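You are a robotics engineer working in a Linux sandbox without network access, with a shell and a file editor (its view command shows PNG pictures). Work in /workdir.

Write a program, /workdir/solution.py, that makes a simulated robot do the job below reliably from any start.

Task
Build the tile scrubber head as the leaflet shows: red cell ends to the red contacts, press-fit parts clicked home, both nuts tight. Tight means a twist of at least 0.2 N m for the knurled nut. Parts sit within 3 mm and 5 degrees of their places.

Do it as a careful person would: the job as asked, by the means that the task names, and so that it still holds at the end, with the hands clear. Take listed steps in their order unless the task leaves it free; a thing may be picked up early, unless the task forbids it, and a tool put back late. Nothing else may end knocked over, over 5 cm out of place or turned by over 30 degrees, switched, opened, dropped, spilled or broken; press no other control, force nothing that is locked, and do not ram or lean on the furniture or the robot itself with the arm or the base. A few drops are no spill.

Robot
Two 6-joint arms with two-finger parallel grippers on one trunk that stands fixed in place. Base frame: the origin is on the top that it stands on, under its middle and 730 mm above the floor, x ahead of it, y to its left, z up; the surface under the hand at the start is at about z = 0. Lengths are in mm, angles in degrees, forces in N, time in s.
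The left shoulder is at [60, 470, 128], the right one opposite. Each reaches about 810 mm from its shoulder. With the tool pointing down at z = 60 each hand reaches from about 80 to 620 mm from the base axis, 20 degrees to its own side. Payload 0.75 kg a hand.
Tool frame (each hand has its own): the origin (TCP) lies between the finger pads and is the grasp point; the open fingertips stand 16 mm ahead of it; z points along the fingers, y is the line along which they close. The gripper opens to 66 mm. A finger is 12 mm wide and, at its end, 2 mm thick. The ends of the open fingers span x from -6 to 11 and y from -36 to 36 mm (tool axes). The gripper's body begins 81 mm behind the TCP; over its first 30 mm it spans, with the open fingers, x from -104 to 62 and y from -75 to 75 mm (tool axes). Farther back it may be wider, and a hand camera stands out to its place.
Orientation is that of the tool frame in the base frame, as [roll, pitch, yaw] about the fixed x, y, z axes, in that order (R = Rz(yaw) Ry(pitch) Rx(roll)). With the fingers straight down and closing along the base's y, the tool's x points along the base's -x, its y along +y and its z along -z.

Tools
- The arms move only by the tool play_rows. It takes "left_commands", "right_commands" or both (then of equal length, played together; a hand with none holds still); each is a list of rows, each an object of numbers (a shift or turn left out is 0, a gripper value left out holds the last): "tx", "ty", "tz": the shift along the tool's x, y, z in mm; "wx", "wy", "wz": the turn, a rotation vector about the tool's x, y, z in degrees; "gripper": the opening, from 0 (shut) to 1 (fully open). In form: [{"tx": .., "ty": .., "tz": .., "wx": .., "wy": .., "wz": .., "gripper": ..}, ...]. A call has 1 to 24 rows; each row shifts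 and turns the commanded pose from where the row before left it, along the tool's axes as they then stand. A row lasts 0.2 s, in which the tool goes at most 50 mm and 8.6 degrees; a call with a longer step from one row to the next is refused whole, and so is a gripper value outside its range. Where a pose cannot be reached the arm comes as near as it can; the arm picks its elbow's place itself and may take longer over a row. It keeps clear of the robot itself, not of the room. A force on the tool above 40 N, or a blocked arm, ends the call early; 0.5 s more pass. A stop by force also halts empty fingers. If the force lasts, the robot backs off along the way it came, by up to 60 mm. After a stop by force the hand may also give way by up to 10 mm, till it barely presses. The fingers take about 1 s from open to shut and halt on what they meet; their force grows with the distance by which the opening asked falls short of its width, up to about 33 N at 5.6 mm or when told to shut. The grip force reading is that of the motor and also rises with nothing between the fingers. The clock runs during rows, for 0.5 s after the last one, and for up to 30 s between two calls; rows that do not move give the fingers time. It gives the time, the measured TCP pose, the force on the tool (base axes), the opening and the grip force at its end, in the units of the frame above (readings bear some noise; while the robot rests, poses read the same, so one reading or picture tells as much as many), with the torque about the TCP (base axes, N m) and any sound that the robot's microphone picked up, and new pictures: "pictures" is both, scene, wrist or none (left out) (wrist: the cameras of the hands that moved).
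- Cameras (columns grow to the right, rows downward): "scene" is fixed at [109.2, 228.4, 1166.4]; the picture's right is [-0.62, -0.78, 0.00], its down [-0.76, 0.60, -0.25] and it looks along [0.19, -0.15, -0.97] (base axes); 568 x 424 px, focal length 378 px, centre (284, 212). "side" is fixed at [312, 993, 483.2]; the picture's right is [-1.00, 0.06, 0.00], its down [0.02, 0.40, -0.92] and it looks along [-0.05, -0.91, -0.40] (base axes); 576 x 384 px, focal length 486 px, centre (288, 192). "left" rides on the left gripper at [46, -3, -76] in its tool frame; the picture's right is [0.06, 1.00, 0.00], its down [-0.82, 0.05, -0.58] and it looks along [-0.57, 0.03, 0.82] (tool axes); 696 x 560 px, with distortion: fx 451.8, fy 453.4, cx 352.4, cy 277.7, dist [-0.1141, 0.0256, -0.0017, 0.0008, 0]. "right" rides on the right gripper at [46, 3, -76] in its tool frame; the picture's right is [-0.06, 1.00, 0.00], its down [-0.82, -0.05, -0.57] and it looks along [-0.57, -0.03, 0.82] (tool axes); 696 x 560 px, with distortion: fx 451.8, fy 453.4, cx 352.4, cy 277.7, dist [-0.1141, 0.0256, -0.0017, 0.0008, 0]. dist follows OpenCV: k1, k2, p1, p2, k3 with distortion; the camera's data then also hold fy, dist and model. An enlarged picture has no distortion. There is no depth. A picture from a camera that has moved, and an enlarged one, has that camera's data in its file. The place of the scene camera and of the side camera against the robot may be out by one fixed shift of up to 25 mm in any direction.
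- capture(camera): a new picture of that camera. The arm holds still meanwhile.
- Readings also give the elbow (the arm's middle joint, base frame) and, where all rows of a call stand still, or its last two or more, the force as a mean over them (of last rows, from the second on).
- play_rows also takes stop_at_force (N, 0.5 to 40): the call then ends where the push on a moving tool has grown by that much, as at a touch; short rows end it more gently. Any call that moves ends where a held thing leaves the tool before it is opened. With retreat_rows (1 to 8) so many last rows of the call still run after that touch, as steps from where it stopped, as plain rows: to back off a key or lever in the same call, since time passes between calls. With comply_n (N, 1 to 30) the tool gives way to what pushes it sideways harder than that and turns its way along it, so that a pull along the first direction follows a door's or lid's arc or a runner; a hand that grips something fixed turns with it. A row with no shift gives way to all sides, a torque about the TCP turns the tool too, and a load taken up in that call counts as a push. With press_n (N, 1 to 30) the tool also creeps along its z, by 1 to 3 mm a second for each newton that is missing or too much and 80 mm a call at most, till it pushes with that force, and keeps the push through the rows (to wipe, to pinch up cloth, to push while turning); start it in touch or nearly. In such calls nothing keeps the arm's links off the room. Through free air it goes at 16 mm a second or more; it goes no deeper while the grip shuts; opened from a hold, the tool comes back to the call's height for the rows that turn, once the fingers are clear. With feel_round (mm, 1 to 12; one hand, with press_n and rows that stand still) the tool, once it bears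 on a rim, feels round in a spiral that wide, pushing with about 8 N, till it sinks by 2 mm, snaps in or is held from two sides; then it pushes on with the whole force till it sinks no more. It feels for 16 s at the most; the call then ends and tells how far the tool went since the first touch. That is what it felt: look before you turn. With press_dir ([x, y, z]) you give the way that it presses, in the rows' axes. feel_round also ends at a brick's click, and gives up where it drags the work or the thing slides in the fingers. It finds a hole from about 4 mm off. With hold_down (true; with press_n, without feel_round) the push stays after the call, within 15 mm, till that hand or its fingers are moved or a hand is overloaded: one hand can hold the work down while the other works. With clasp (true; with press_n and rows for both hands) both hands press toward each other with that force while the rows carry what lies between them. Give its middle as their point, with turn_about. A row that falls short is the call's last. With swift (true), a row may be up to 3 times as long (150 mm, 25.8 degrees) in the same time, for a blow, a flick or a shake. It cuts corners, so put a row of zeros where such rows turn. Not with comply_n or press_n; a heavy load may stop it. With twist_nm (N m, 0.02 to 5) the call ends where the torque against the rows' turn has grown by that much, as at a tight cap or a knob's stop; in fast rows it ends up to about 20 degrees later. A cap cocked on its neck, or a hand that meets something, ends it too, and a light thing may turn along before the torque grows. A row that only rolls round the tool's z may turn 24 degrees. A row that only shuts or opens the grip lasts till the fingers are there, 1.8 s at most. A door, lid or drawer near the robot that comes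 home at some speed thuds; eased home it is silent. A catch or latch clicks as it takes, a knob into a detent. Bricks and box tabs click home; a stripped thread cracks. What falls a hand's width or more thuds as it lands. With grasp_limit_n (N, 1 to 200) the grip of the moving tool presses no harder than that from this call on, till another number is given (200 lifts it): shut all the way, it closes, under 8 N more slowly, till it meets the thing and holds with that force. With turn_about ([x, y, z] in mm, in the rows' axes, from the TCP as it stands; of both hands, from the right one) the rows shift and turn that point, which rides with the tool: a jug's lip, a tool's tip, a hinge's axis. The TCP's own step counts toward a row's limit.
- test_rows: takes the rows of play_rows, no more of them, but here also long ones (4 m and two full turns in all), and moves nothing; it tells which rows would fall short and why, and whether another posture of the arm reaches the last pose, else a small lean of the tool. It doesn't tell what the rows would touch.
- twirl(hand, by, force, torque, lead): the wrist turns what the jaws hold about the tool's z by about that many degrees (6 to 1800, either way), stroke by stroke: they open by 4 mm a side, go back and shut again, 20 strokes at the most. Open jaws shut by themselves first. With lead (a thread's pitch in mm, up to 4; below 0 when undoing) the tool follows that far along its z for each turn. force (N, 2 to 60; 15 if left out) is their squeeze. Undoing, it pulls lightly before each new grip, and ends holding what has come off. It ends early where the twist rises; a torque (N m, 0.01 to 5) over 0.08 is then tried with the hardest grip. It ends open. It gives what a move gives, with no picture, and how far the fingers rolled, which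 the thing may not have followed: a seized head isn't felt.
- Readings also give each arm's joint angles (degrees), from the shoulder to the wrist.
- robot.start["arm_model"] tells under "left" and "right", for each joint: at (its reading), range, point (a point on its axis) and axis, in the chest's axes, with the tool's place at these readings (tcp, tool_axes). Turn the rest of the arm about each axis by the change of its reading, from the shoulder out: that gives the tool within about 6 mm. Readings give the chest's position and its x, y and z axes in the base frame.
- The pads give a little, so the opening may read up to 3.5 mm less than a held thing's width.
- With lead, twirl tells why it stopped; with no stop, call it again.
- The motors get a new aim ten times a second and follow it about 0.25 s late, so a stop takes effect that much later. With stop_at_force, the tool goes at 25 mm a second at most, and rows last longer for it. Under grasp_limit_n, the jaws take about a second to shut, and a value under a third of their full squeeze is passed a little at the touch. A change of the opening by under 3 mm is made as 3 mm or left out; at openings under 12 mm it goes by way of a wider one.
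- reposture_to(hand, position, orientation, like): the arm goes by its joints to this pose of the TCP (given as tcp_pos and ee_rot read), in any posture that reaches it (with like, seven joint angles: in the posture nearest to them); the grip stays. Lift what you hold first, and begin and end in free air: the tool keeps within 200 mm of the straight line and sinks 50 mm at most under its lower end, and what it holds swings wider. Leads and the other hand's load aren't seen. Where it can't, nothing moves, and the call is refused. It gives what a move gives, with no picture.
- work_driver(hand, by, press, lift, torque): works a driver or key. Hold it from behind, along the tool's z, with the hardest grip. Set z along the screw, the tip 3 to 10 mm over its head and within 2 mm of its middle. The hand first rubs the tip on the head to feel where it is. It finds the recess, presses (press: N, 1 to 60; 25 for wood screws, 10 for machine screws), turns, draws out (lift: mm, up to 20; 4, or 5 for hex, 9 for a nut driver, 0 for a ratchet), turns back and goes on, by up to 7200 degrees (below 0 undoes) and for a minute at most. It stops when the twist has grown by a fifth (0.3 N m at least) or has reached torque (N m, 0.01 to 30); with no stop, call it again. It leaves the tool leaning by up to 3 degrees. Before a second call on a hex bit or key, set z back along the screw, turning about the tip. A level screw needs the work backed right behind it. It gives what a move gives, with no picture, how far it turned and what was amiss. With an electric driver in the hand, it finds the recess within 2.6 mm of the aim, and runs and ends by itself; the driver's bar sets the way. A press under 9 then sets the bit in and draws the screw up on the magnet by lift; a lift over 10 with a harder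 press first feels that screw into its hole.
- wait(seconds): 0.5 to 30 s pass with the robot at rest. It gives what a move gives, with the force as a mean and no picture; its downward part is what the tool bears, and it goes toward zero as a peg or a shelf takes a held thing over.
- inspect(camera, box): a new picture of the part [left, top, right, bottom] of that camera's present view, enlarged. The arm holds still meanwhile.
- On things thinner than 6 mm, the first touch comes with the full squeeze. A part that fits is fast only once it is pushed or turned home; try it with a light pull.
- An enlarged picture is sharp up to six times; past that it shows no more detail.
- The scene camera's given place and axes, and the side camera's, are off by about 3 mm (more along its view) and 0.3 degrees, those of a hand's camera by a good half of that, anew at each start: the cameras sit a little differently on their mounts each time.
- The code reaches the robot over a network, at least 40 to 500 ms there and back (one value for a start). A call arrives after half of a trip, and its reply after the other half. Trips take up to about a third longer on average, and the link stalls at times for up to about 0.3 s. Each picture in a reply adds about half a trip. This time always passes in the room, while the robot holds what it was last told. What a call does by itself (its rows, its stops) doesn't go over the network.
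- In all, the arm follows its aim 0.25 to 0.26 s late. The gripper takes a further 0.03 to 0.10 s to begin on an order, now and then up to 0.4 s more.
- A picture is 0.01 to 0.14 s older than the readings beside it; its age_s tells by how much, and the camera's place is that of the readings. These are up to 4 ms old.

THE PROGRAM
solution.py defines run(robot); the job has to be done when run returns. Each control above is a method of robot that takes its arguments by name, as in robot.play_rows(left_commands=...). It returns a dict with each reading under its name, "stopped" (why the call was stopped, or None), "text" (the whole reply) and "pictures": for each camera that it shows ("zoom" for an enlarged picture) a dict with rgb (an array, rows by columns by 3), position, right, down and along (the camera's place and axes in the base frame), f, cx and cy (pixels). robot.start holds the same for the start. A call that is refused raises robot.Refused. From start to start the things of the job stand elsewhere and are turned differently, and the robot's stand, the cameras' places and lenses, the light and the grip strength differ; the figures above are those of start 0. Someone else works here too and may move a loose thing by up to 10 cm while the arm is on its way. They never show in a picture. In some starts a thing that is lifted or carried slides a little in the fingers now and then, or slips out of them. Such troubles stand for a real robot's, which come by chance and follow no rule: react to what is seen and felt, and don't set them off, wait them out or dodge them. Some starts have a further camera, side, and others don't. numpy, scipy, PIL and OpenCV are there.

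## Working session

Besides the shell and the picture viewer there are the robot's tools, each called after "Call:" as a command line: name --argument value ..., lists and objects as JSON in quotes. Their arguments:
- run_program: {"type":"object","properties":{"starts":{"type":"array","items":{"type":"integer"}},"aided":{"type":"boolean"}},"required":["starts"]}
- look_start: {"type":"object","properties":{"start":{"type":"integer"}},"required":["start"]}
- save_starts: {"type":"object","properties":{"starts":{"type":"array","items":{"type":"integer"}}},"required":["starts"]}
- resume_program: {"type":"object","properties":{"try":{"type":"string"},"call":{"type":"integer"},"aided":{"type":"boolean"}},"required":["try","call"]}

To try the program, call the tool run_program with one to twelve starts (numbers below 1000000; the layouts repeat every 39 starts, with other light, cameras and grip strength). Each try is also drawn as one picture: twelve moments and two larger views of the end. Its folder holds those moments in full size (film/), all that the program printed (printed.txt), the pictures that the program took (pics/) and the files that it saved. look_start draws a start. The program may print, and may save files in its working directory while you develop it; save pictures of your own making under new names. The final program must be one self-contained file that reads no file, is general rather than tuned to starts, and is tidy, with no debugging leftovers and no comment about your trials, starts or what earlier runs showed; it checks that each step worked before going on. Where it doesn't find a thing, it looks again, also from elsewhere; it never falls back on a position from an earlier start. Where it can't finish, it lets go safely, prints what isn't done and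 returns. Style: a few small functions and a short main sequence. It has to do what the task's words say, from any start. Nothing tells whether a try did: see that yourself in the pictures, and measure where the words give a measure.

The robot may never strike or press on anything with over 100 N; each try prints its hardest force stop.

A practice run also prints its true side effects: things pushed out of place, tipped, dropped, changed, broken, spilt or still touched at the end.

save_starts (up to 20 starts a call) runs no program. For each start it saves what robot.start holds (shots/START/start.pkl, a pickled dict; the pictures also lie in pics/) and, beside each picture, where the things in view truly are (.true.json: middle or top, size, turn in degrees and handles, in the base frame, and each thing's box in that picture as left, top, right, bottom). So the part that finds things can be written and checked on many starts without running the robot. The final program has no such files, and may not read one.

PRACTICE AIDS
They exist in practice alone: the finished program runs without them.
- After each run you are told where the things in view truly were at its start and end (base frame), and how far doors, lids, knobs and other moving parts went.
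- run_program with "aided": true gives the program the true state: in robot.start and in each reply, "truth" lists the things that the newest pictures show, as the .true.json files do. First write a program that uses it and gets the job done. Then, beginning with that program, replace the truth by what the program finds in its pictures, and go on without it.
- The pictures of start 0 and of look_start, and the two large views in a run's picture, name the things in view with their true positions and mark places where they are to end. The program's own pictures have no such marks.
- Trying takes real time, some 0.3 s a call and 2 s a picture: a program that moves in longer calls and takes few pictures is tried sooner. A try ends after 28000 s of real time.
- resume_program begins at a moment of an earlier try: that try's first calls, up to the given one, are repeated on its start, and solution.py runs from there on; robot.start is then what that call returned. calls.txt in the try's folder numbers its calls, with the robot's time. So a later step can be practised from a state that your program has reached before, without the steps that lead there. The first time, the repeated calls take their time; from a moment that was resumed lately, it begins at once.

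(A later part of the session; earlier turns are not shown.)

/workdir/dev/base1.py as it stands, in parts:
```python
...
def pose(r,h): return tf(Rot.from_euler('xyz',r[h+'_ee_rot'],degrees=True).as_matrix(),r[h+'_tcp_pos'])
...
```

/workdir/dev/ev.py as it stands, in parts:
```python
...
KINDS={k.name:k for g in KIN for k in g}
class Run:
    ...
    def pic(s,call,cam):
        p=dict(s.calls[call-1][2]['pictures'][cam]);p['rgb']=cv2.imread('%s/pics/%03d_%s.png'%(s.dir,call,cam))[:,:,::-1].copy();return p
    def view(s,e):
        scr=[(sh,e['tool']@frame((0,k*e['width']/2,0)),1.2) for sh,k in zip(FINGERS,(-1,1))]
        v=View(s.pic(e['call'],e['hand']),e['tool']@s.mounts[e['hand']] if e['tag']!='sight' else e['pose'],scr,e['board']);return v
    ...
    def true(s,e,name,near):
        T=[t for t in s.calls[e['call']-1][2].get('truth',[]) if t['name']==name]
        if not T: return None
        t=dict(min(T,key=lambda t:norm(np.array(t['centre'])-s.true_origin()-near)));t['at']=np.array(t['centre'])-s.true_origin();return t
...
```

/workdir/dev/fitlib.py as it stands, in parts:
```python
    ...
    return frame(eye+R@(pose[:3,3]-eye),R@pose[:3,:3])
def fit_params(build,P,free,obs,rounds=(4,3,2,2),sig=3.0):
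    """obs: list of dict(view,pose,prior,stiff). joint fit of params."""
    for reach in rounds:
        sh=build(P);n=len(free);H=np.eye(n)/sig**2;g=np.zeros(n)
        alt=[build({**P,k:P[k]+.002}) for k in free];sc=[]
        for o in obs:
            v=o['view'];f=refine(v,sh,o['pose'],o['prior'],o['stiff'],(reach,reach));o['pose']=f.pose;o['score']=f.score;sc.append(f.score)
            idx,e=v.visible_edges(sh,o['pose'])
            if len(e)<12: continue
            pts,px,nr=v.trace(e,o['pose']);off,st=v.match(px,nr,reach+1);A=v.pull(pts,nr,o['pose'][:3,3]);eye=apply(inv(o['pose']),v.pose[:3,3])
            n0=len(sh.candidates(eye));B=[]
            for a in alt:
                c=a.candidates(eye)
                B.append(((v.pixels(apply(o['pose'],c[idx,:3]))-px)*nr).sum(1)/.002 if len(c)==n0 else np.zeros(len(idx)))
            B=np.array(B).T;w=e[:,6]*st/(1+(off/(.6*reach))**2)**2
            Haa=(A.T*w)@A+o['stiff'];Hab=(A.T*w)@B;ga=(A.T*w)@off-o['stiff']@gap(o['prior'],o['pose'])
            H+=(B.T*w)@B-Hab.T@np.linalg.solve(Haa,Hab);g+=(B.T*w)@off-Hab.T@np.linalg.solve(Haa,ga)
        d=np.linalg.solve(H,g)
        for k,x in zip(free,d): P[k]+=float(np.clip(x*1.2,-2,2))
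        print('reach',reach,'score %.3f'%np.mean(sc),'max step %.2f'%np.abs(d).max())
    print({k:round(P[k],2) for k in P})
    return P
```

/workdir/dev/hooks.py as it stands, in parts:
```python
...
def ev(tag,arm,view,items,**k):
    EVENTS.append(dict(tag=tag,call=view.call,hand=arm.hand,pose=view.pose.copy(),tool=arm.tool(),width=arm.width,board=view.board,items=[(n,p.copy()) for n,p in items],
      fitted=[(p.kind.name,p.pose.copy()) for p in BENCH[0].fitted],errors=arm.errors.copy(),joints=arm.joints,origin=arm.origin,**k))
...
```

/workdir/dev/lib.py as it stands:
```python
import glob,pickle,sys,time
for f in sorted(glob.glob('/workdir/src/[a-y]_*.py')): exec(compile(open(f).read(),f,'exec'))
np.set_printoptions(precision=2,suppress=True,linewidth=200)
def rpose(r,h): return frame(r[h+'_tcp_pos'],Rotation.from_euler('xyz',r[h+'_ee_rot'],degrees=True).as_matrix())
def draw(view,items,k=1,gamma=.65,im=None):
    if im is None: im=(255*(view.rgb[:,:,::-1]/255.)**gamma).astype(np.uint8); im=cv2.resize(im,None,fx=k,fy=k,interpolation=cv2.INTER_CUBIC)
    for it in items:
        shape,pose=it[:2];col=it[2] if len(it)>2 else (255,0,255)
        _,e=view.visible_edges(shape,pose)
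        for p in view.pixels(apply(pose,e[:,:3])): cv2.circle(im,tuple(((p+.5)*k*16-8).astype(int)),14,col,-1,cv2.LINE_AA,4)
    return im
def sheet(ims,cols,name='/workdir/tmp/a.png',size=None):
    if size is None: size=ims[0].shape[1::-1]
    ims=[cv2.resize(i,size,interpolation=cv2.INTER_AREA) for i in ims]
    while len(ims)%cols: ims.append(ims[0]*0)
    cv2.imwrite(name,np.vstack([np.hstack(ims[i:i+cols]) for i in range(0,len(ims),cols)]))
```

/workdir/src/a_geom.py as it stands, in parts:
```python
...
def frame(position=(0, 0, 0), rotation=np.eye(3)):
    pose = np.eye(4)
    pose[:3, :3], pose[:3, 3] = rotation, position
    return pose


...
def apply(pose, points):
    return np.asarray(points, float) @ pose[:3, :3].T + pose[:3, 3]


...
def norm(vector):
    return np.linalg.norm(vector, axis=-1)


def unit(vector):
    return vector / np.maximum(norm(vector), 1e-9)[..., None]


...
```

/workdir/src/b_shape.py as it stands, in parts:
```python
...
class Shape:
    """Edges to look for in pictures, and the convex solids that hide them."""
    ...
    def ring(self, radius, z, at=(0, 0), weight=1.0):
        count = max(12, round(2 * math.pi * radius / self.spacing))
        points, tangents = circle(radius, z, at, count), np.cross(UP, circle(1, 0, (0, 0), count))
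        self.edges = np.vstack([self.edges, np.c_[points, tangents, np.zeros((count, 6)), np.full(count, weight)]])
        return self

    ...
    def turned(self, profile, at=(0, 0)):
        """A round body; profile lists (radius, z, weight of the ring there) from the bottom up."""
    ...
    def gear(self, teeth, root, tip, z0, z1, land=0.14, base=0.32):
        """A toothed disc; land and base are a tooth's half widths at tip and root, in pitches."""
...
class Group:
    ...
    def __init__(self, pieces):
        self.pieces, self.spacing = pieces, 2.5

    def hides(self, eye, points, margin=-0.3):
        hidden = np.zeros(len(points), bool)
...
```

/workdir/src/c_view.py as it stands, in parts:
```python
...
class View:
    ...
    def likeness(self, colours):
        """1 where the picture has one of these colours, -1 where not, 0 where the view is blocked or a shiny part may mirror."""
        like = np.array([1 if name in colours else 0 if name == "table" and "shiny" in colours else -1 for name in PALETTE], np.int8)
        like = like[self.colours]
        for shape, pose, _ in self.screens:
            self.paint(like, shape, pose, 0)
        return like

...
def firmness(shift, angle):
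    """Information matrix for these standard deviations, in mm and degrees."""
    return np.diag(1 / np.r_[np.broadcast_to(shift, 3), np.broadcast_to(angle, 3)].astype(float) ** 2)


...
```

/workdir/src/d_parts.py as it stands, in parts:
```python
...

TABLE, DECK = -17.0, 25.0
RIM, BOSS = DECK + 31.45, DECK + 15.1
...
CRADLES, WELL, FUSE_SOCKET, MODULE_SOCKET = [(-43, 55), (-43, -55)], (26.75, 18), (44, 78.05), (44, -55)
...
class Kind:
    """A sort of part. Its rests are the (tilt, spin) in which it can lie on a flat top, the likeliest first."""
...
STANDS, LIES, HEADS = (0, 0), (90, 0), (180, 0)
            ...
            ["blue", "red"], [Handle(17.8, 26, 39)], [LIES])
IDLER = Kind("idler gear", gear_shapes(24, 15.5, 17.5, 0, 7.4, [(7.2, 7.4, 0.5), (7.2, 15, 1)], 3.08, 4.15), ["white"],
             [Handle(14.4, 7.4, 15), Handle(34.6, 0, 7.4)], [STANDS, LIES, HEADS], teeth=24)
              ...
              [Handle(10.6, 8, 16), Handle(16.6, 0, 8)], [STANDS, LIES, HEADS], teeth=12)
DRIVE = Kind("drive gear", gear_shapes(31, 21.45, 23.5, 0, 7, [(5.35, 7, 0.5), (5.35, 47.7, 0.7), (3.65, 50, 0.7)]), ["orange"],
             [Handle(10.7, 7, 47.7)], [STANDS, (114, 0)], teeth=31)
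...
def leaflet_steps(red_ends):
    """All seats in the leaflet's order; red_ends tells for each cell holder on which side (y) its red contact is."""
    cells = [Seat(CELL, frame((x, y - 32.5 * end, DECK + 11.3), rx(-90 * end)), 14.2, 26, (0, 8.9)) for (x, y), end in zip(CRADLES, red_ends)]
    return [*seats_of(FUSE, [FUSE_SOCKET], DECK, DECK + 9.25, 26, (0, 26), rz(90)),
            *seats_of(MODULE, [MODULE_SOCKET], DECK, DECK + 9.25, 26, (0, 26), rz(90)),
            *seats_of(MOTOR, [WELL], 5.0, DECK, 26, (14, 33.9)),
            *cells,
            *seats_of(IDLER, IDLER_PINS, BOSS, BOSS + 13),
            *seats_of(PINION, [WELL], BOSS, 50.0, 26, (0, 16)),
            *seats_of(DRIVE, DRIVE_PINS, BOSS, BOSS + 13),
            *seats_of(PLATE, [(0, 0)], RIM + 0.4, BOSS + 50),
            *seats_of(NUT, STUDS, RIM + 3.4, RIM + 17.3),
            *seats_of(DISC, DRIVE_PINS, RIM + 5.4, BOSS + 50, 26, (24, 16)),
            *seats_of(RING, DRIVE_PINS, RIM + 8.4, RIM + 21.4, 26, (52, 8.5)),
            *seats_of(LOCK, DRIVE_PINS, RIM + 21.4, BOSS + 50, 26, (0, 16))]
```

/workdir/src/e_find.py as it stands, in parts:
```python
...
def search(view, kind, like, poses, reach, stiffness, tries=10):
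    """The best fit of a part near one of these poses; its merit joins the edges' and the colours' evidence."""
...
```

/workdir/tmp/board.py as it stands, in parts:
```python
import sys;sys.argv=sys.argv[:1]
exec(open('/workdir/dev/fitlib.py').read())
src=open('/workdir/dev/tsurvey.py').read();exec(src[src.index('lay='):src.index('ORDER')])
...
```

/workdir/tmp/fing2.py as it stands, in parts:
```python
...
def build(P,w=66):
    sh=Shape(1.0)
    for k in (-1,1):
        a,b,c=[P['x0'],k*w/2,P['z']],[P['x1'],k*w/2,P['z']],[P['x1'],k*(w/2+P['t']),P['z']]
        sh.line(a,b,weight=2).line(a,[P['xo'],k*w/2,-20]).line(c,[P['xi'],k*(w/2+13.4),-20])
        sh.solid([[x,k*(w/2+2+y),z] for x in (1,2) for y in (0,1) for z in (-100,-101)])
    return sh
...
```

View /workdir/tmp/a.png

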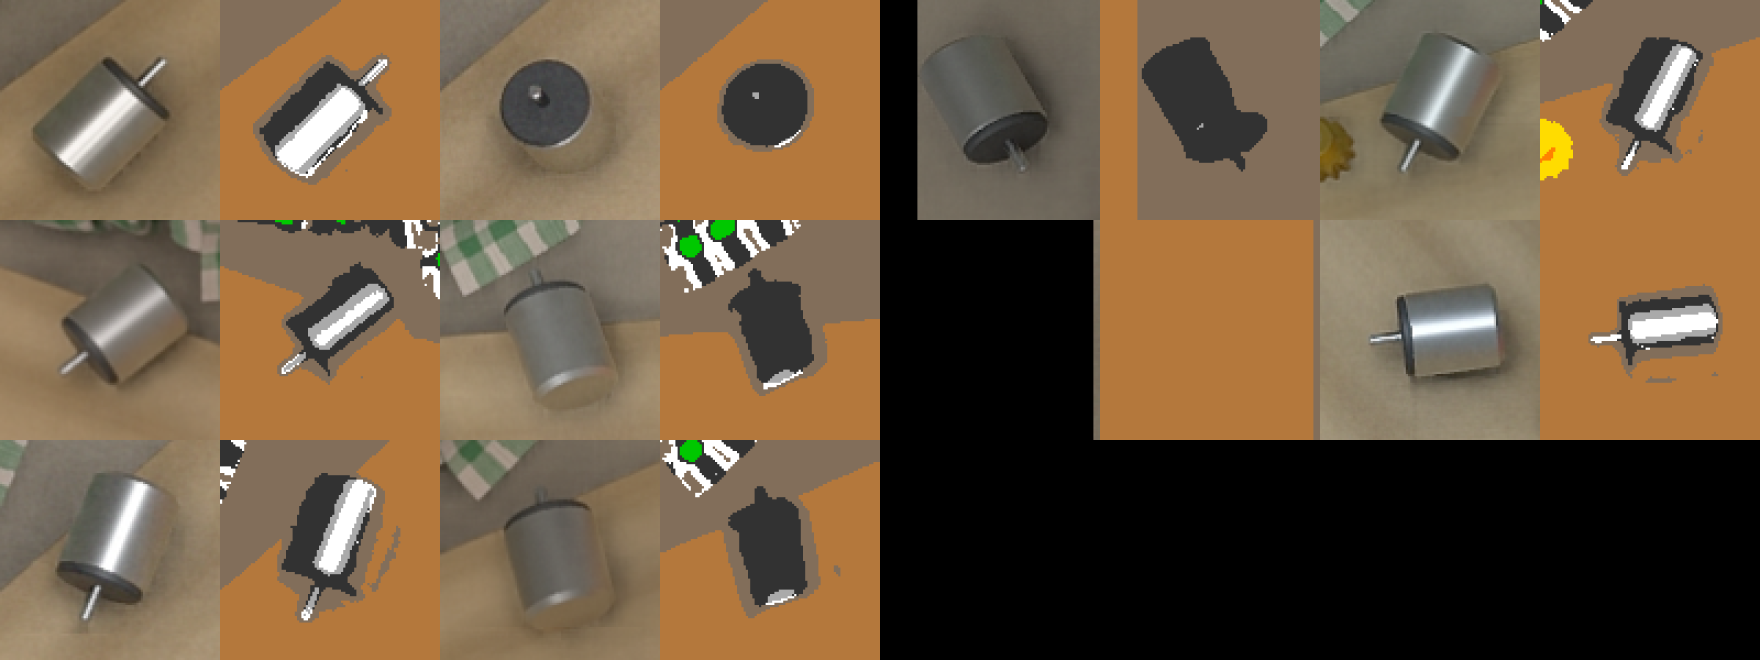

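```bash
cd /workdir; ls runs/011_start0/pics | grep png | tr '\n' ' ' | cut -c1-900; echo; sed -n '1,4p;15,19p' runs/011_start0/calls.txt | cut -c1-120
```

```text
000_left.png 000_right.png 000_scene.png 000_side.png 004_scene.png 005_zoom.png 006_zoom.png 007_zoom.png 008_zoom.png 009_zoom.png 010_zoom.png 011_zoom.png 012_zoom.png 013_zoom.png 014_zoom.png 015_zoom.png 016_zoom.png 019_left.png 021_left.png 025_left.png 031_right.png 034_right.png 037_right.png 043_left.png 046_left.png 053_left.png 057_left.png 069_right.png 072_right.png 080_right.png 082_right.png 092_left.png 095_left.png 103_left.png 107_left.png 113_left.png 118_left.png 121_left.png 123_left.png 125_left.png 127_left.png 133_left.png 139_left.png 145_left.png 150_left.png 156_left.png 158_left.png 161_left.png 163_left.png 165_left.png 167_left.png 172_left.png 174_left.png 176_left.png 187_scene.png 188_zoom.png 189_zoom.png 190_zoom.png 191_zoom.png 192_zoom.png 193_zoom.png 194_zoom.png 195_zoom.png 196_zoom.png 197_zoom.png 198_zoom.png 199_zoom.png 203_left.png 206_l

1 2.9 s reposture_to
2 5.6 s reposture_to
3 5.9 s capture
4 6.5 s inspect
15 10.6 s inspect
16 26.4 s play_rows
17 27.3 s play_rows
18 31.3 s play_rows
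19 32.2 s play_rows
```

```bash
cd /workdir; python3 - <<'E'
p='dev/ev.py';s=open(p).read()
s=s.replace("""p['rgb']=cv2.imread('%s/pics/%03d_%s.png'%(s.dir,call,cam))[:,:,::-1].copy();return p""",
"""k=sum(cam in c[2]['pictures'] for c in s.calls[:call-1])
        f=sorted((int(f.split('/')[-1].split('_')[0]),f) for f in glob.glob('%s/pics/*_%s.png'%(s.dir,cam)) if '/000_' not in f)[k][1];p['rgb']=cv2.imread(f)[:,:,::-1].copy();return p""")
open(p,'w').write(s)
E
python3 dev/ev.py 011:0:143,145,170,192,198 011:1:125,127,132,143,169 011:3:31,33,59,64,66 011:9:31,37 011:8:79,81 011:2:84 2>&1 | tail -3
```

```text
(no output)
```

View /workdir/tmp/a.png

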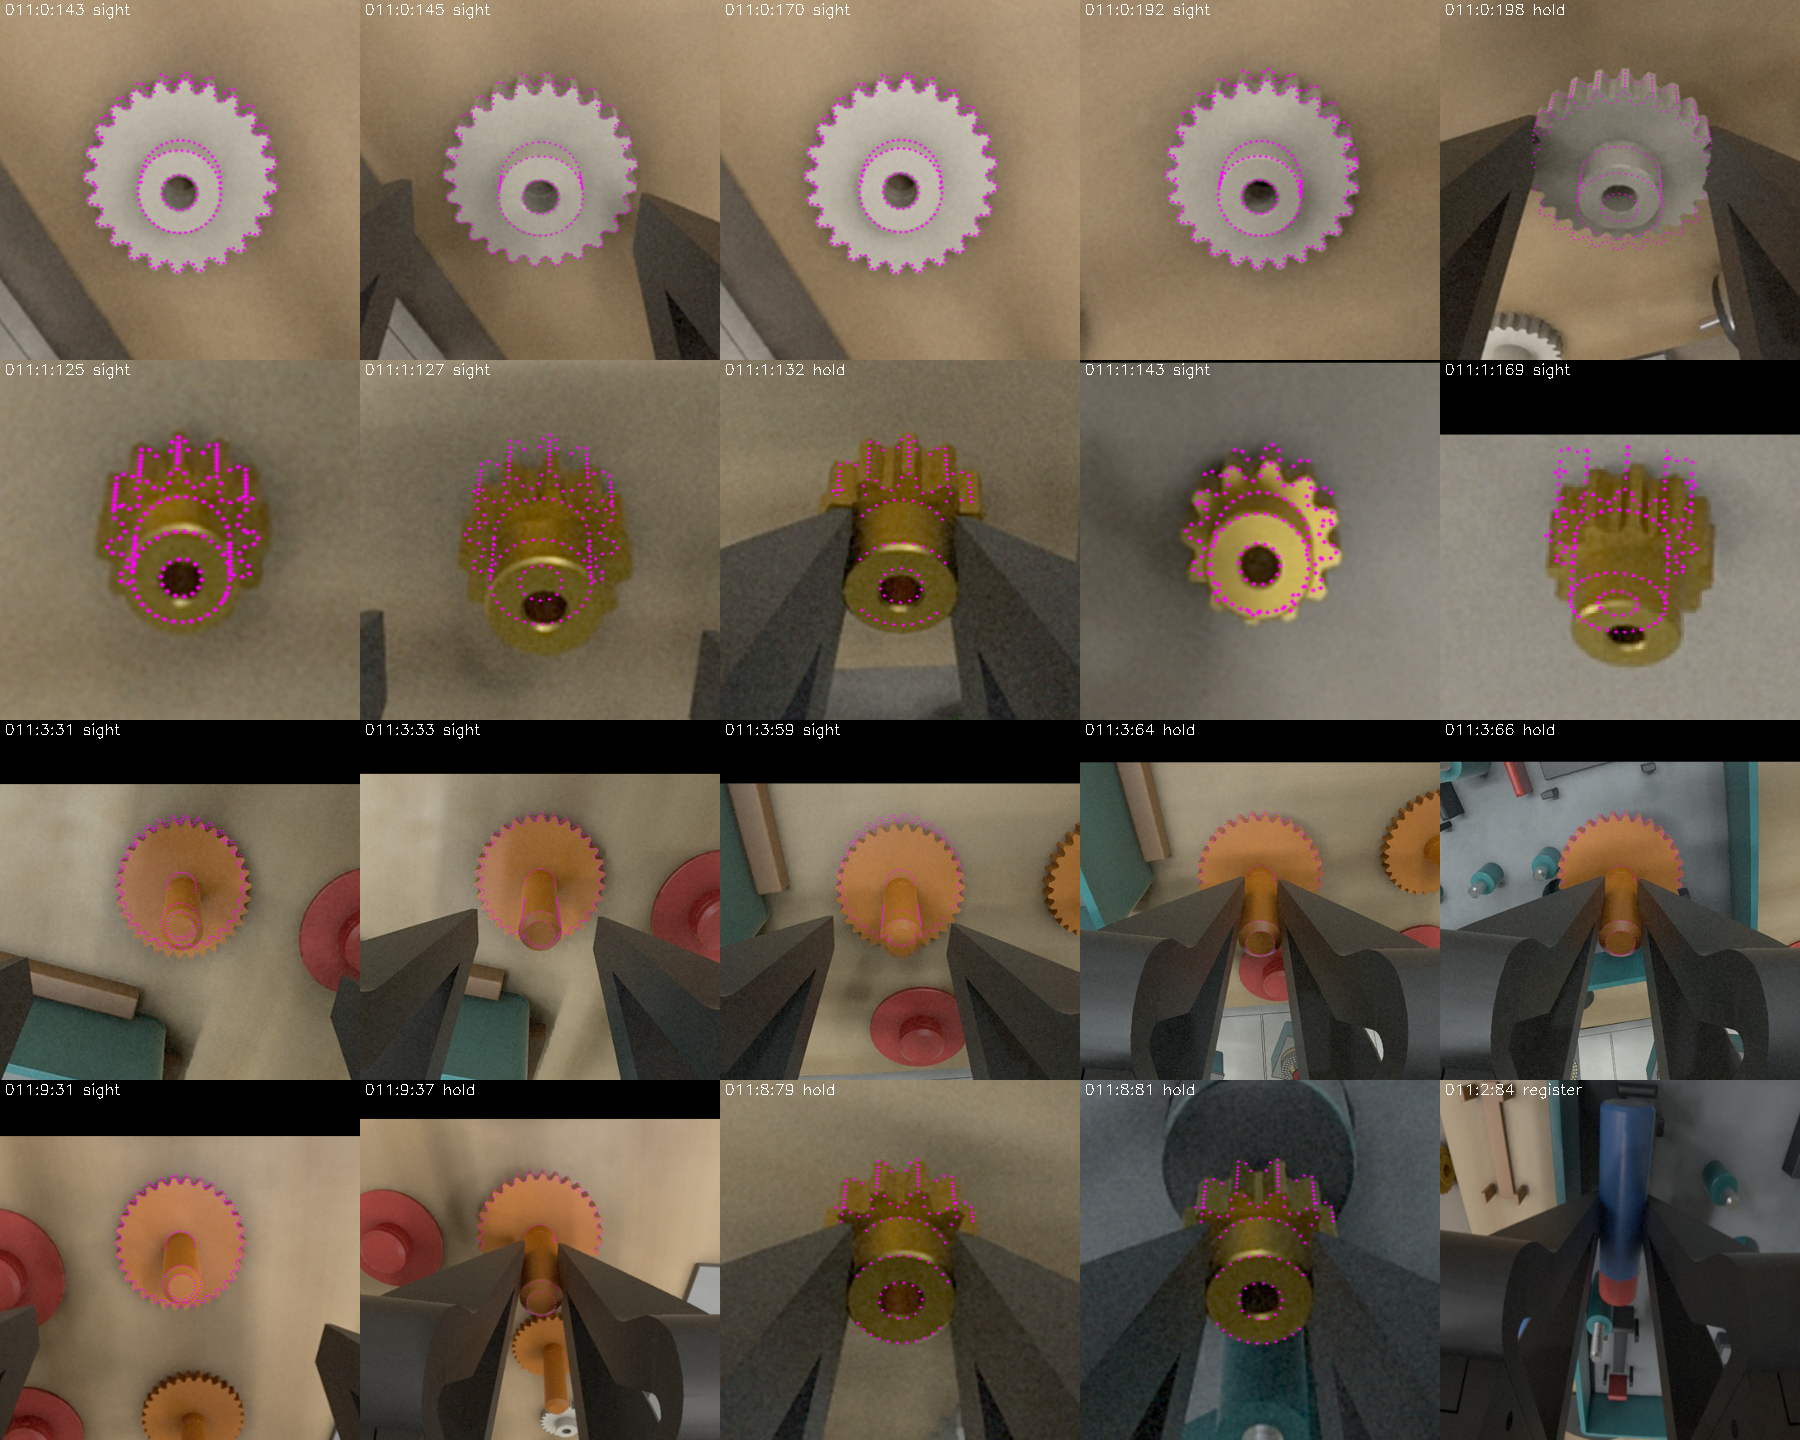

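```bash
cd /workdir
python3 - <<'E'
p='src/d_parts.py';s=open(p).read()
s=s.replace("TABLE, DECK = -17.0, 25.0","TABLE, DECK = -17.0, 27.5").replace("[WELL], 5.0, DECK","[WELL], DECK - 20, DECK").replace("BOSS, 50.0, 26","BOSS, DECK + 25, 26")
open(p,'w').write(s)
p='src/b_shape.py';s=open(p).read()
s=s.replace('''        self.pieces, self.spacing = pieces, 2.5
''','''        self.pieces, self.spacing = pieces, 2.5
        self.solids = [apply(pose, solid) for shape, pose in pieces for solid in shape.solids]
''');open(p,'w').write(s)
E
cat > tmp/gfit.py <<'E'
__name__='x';exec(open('/workdir/dev/ev.py').read());src=open('/workdir/dev/fitlib.py').read();exec(src[src.index('def fit_params'):])
def obs_of(name,k,skip=()):
    O=[]
    for s in (0,1,3,8,9):
        R=Run('011:%d'%s)
        for e in R.events:
            if e['items'] and e['items'][0][0]==name and (s,e['call']) not in skip:
                v=R.view(e);K=KINDS[name];p=e['items'][0][1];t=R.true(e,name,p[:3,3]);eye=v.pose[:3,3]
                v.board=e['board'];P=frame(t['at']-p[:3,:3]@K.middle,p[:3,:3]);O.append(dict(view=v,pose=P,id=(s,e['call']),K=K,t=t,tag=e['tag']))
    return O
def go(name,build,P,free,teeth):
    O=obs_of(name,1);K=KINDS[name];K2=Kind(name,build(P,True),K.colours,K.handles,[STANDS],teeth=P['n'])
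    for o in O:
        f=search(o['view'],K2,o['view'].likeness(K.colours),o['pose'][None],8,firmness(5,3));o['pose']=o['prior']=f.pose;o['stiff']=firmness(5,3);o['s0']=f.score
    O=[o for o in O if o['s0']>.3];P=fit_params(build,P,free,O,(4,3,3,2,2))
    for o in O:
        m=apply(o['pose'],K.middle);d=m-o['t']['at'];u=unit(m-o['view'].pose[:3,3]);print('   ',o['id'],o['tag'],'s%.2f'%o['score'],'depth err %.1f of %.0f'%(d@u,norm(m-o['view'].pose[:3,3])),d.round(1))
def B(P,both=False):
    hub=[(P['hub'],P['th'],.5),(P['hub'],P['H'],1)] if 'top' not in P else [(P['hub'],P['th'],.5),(P['hub'],P['ch'],.7),(P['top'],P['H'],.7)]
    sh=Shape(1.0).gear(P['n'],P['root'],P['tip'],0,P['th'],P['land']/10,P['base']/10).turned(hub)
    if 'bore' in P: sh.ring(P['bore'],P['H']+.01)
    return (sh,Shape(1.5).turned([(P['tip']-1,0,1),(P['tip']-1,P['th'],1)]).turned(hub)) if both else sh
w=sys.argv[1]
if w=='a':
    go('idler gear',B,dict(n=24,root=16.8,tip=19,th=8,hub=7.8,H=15,bore=3.3,land=1.4,base=3.2),'root th hub H bore land base'.split(),24)
    go('pinion',B,dict(n=12,root=7.7,tip=10,th=8,hub=6.2,H=16,bore=2.5,land=1.4,base=3.2),'root th hub H bore land base'.split(),24)
else:
    for n in (31,32): go('drive gear',B,dict(n=n,root=22.8,tip=25,th=7.5,hub=5.8,H=50,ch=48,top=3.9,land=1.4,base=3.2),'root th hub H ch top land base'.split(),24)
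E
(OMP_NUM_THREADS=1 python3 tmp/gfit.py a > tmp/o1.txt 2>&1 &  OMP_NUM_THREADS=1 python3 tmp/gfit.py b > tmp/o2.txt 2>&1; wait); cat tmp/o1.txt tmp/o2.txt | grep -v '^reach [34]' | cut -c1-170 | head -70; grep -h 'fingers 0' runs/011_start*/trace.txt | cut -c1-40 | tr '\n' ';' | tr -s ' '
```

```text
reach 2 score 0.627 max step 0.11
reach 2 score 0.633 max step 0.04
{'n': 24, 'root': 16.94, 'tip': 19, 'th': 6.45, 'hub': 7.79, 'H': 13.83, 'bore': 3.21, 'land': 1.54, 'base': 3.81}
    (0, 143) sight s0.66 depth err -1.2 of 168 [ 1.3 -0.6  1.3]
    (0, 145) sight s0.60 depth err -0.8 of 126 [ 0.8 -0.6  0.8]
    (0, 170) sight s0.66 depth err -1.7 of 166 [ 1.6 -1.2  1.7]
    (0, 173) sight s0.63 depth err -2.5 of 180 [ 2.2 -0.9  2.3]
    (0, 192) sight s0.63 depth err -0.9 of 165 [1.  0.4 1.2]
    (0, 194) sight s0.62 depth err -1.2 of 120 [0.4 0.2 1.5]
reach 2 score 0.620 max step 0.05
reach 2 score 0.621 max step 0.04
{'n': 12, 'root': 8.32, 'tip': 10, 'th': 7.85, 'hub': 6.46, 'H': 15.54, 'bore': 2.2, 'land': 1.36, 'base': 3.47}
    (1, 125) sight s0.57 depth err 1.0 of 171 [ 1.2  0.4 -0.6]
    (1, 127) sight s0.52 depth err 2.8 of 116 [ 2.1  0.3 -1.9]
    (1, 132) hold s0.67 depth err 1.8 of 106 [ 1.  -0.6 -1.4]
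    (1, 134) hold s0.62 depth err 1.8 of 107 [-0.7 -0.7 -1.8]
    (1, 143) sight s0.70 depth err -0.5 of 162 [ 0.2 -4.5 -0.7]
    (1, 145) sight s0.72 depth err 0.1 of 125 [ 0.7 -4.3 -1.8]
    (1, 169) sight s0.61 depth err 2.1 of 154 [-0.6 -0.9 -2.2]
    (1, 171) sight s0.64 depth err 1.7 of 120 [-0.5 -0.5 -1.9]
    (8, 72) sight s0.53 depth err 1.2 of 168 [ 2.1 -0.6 -0.6]
    (8, 74) sight s0.60 depth err 2.7 of 114 [ 2.4 -0.5 -2. ]
    (8, 79) hold s0.65 depth err 3.6 of 106 [ 2.  -0.6 -3.1]
    (8, 81) hold s0.63 depth err 2.1 of 105 [ 0.3 -0.3 -2.2]
reach 2 score 0.351 max step 0.36
reach 2 score 0.358 max step 0.23
{'n': 31, 'root': 23.29, 'tip': 25, 'th': 6.44, 'hub': 5.81, 'H': 53.65, 'ch': 51.23, 'top': 3.92, 'land': 1.36, 'base': 3.0}
    (3, 33) sight s0.41 depth err 1.9 of 121 [-0.   1.1 -2.4]
    (3, 52) sight s0.35 depth err -4.0 of 154 [ 0.2 -1.7  3.7]
    (3, 55) sight s0.36 depth err -2.3 of 166 [1.  1.6 1.9]
    (3, 59) sight s0.36 depth err 1.4 of 120 [-1.1  0.4 -1.9]
    (3, 64) hold s0.21 depth err 2.4 of 101 [-1.  -0.3 -3.3]
    (3, 66) hold s0.24 depth err -2.1 of 101 [-1.8  0.9  1.3]
    (3, 71) hold s0.39 depth err 2.8 of 106 [ 0.2 -0.5 -2.9]
    (9, 31) sight s0.38 depth err -4.7 of 155 [-0.6 -1.6  4.4]
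    (9, 33) sight s0.50 depth err 3.0 of 130 [-0.3  0.6 -2.9]
    (9, 37) hold s0.38 depth err 2.2 of 108 [-0.1  0.6 -2.1]
reach 2 score 0.630 max step 0.14
reach 2 score 0.632 max step 0.02
{'n': 32, 'root': 22.93, 'tip': 25, 'th': 6.17, 'hub': 5.97, 'H': 49.21, 'ch': 46.79, 'top': 4.14, 'land': 1.53, 'base': 3.48}
    (3, 31) sight s0.64 depth err -0.1 of 160 [ 1.1 -0.3  0.3]
    (3, 33) sight s0.59 depth err 2.4 of 122 [ 0.1  0.1 -2.6]
    (3, 52) sight s0.67 depth err 1.0 of 159 [ 0.9 -0.1 -0.9]
    (3, 55) sight s0.68 depth err 0.5 of 169 [ 0.9  0.3 -0.6]
    (3, 57) sight s0.63 depth err 1.6 of 165 [ 0.6  0.4 -1.4]
    (3, 59) sight s0.56 depth err 2.4 of 121 [ 0.1  0.6 -2.5]
    (3, 64) hold s0.60 depth err 4.5 of 103 [ 0.5 -0.  -4.8]
    (3, 66) hold s0.63 depth err -0.4 of 103 [-0.6  0.   0.2]
    (3, 71) hold s0.64 depth err -0.2 of 103 [-0.1 -0.5  0.3]
    (3, 75) hold s0.65 depth err 0.0 of 103 [-0.5 -0.5 -0.2]
    (9, 31) sight s0.68 depth err -2.0 of 157 [-0.6 -0.3  2. ]
    (9, 33) sight s0.61 depth err -0.7 of 126 [-0.3  0.3  0.9]
    (9, 37) hold s0.64 depth err -0.2 of 106 [-0.1  0.2  0.4]
 39 90.4 fingers 0 -> 18.8 tip [107; 60 133.3 fingers 0 -> 18.9 tip [-20; 79 173.2 fingers 0 -> 12.7 tip [-21; 147 292.4 fingers 0 -> 0.0 tip [136.; 196 375.4 fingers 0 -> 33.9 tip [ 57; 38 74.5 fingers 0 -> 32.8 tip [131; 81 154.2 fingers 0 -> 26.6 tip [131; 130 239.9 fingers 0 -> 11.5 tip [118; 148 277.9 fingers 0 -> 0.0 tip [-215; 174 313.6 fingers 0 -> 0.0 tip [-213; 80 187.4 fingers 0 -> 16.5 tip [-12; 62 131.2 fingers 0 -> 11.0 tip [ 57; 31 74.3 fingers 0 -> 32.9 tip [132; 70 140.4 fingers 0 -> 24.3 tip [-14; 43 103.3 fingers 0 -> 26.6 tip [146; 77 163.6 fingers 0 -> 12.0 tip [ 57; 35 88.0 fingers 0 -> 11.1 tip [ 61;
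```

```bash
cd /workdir && ls && wc -l src/*.py dev/*.py
```

```text
dev
pics
runs
shots
solution.py
src
start0
tmp
   121 src/a_geom.py
   140 src/b_shape.py
   212 src/c_view.py
   152 src/d_parts.py
   164 src/e_find.py
   253 src/f_arm.py
   120 src/g_plan.py
   270 src/h_bench.py
   198 src/i_work.py
    41 src/z_main.py
    33 dev/base0.py
    57 dev/base1.py
    12 dev/build.py
    38 dev/colours.py
    36 dev/ev.py
    55 dev/exp1.py
    56 dev/exp2.py
    37 dev/exp3.py
    57 dev/fake.py
    37 dev/fitlib.py
    80 dev/hooks.py
    38 dev/housing.py
    16 dev/lib.py
    87 dev/parts.py
    21 dev/tsurvey.py
  2331 total
```

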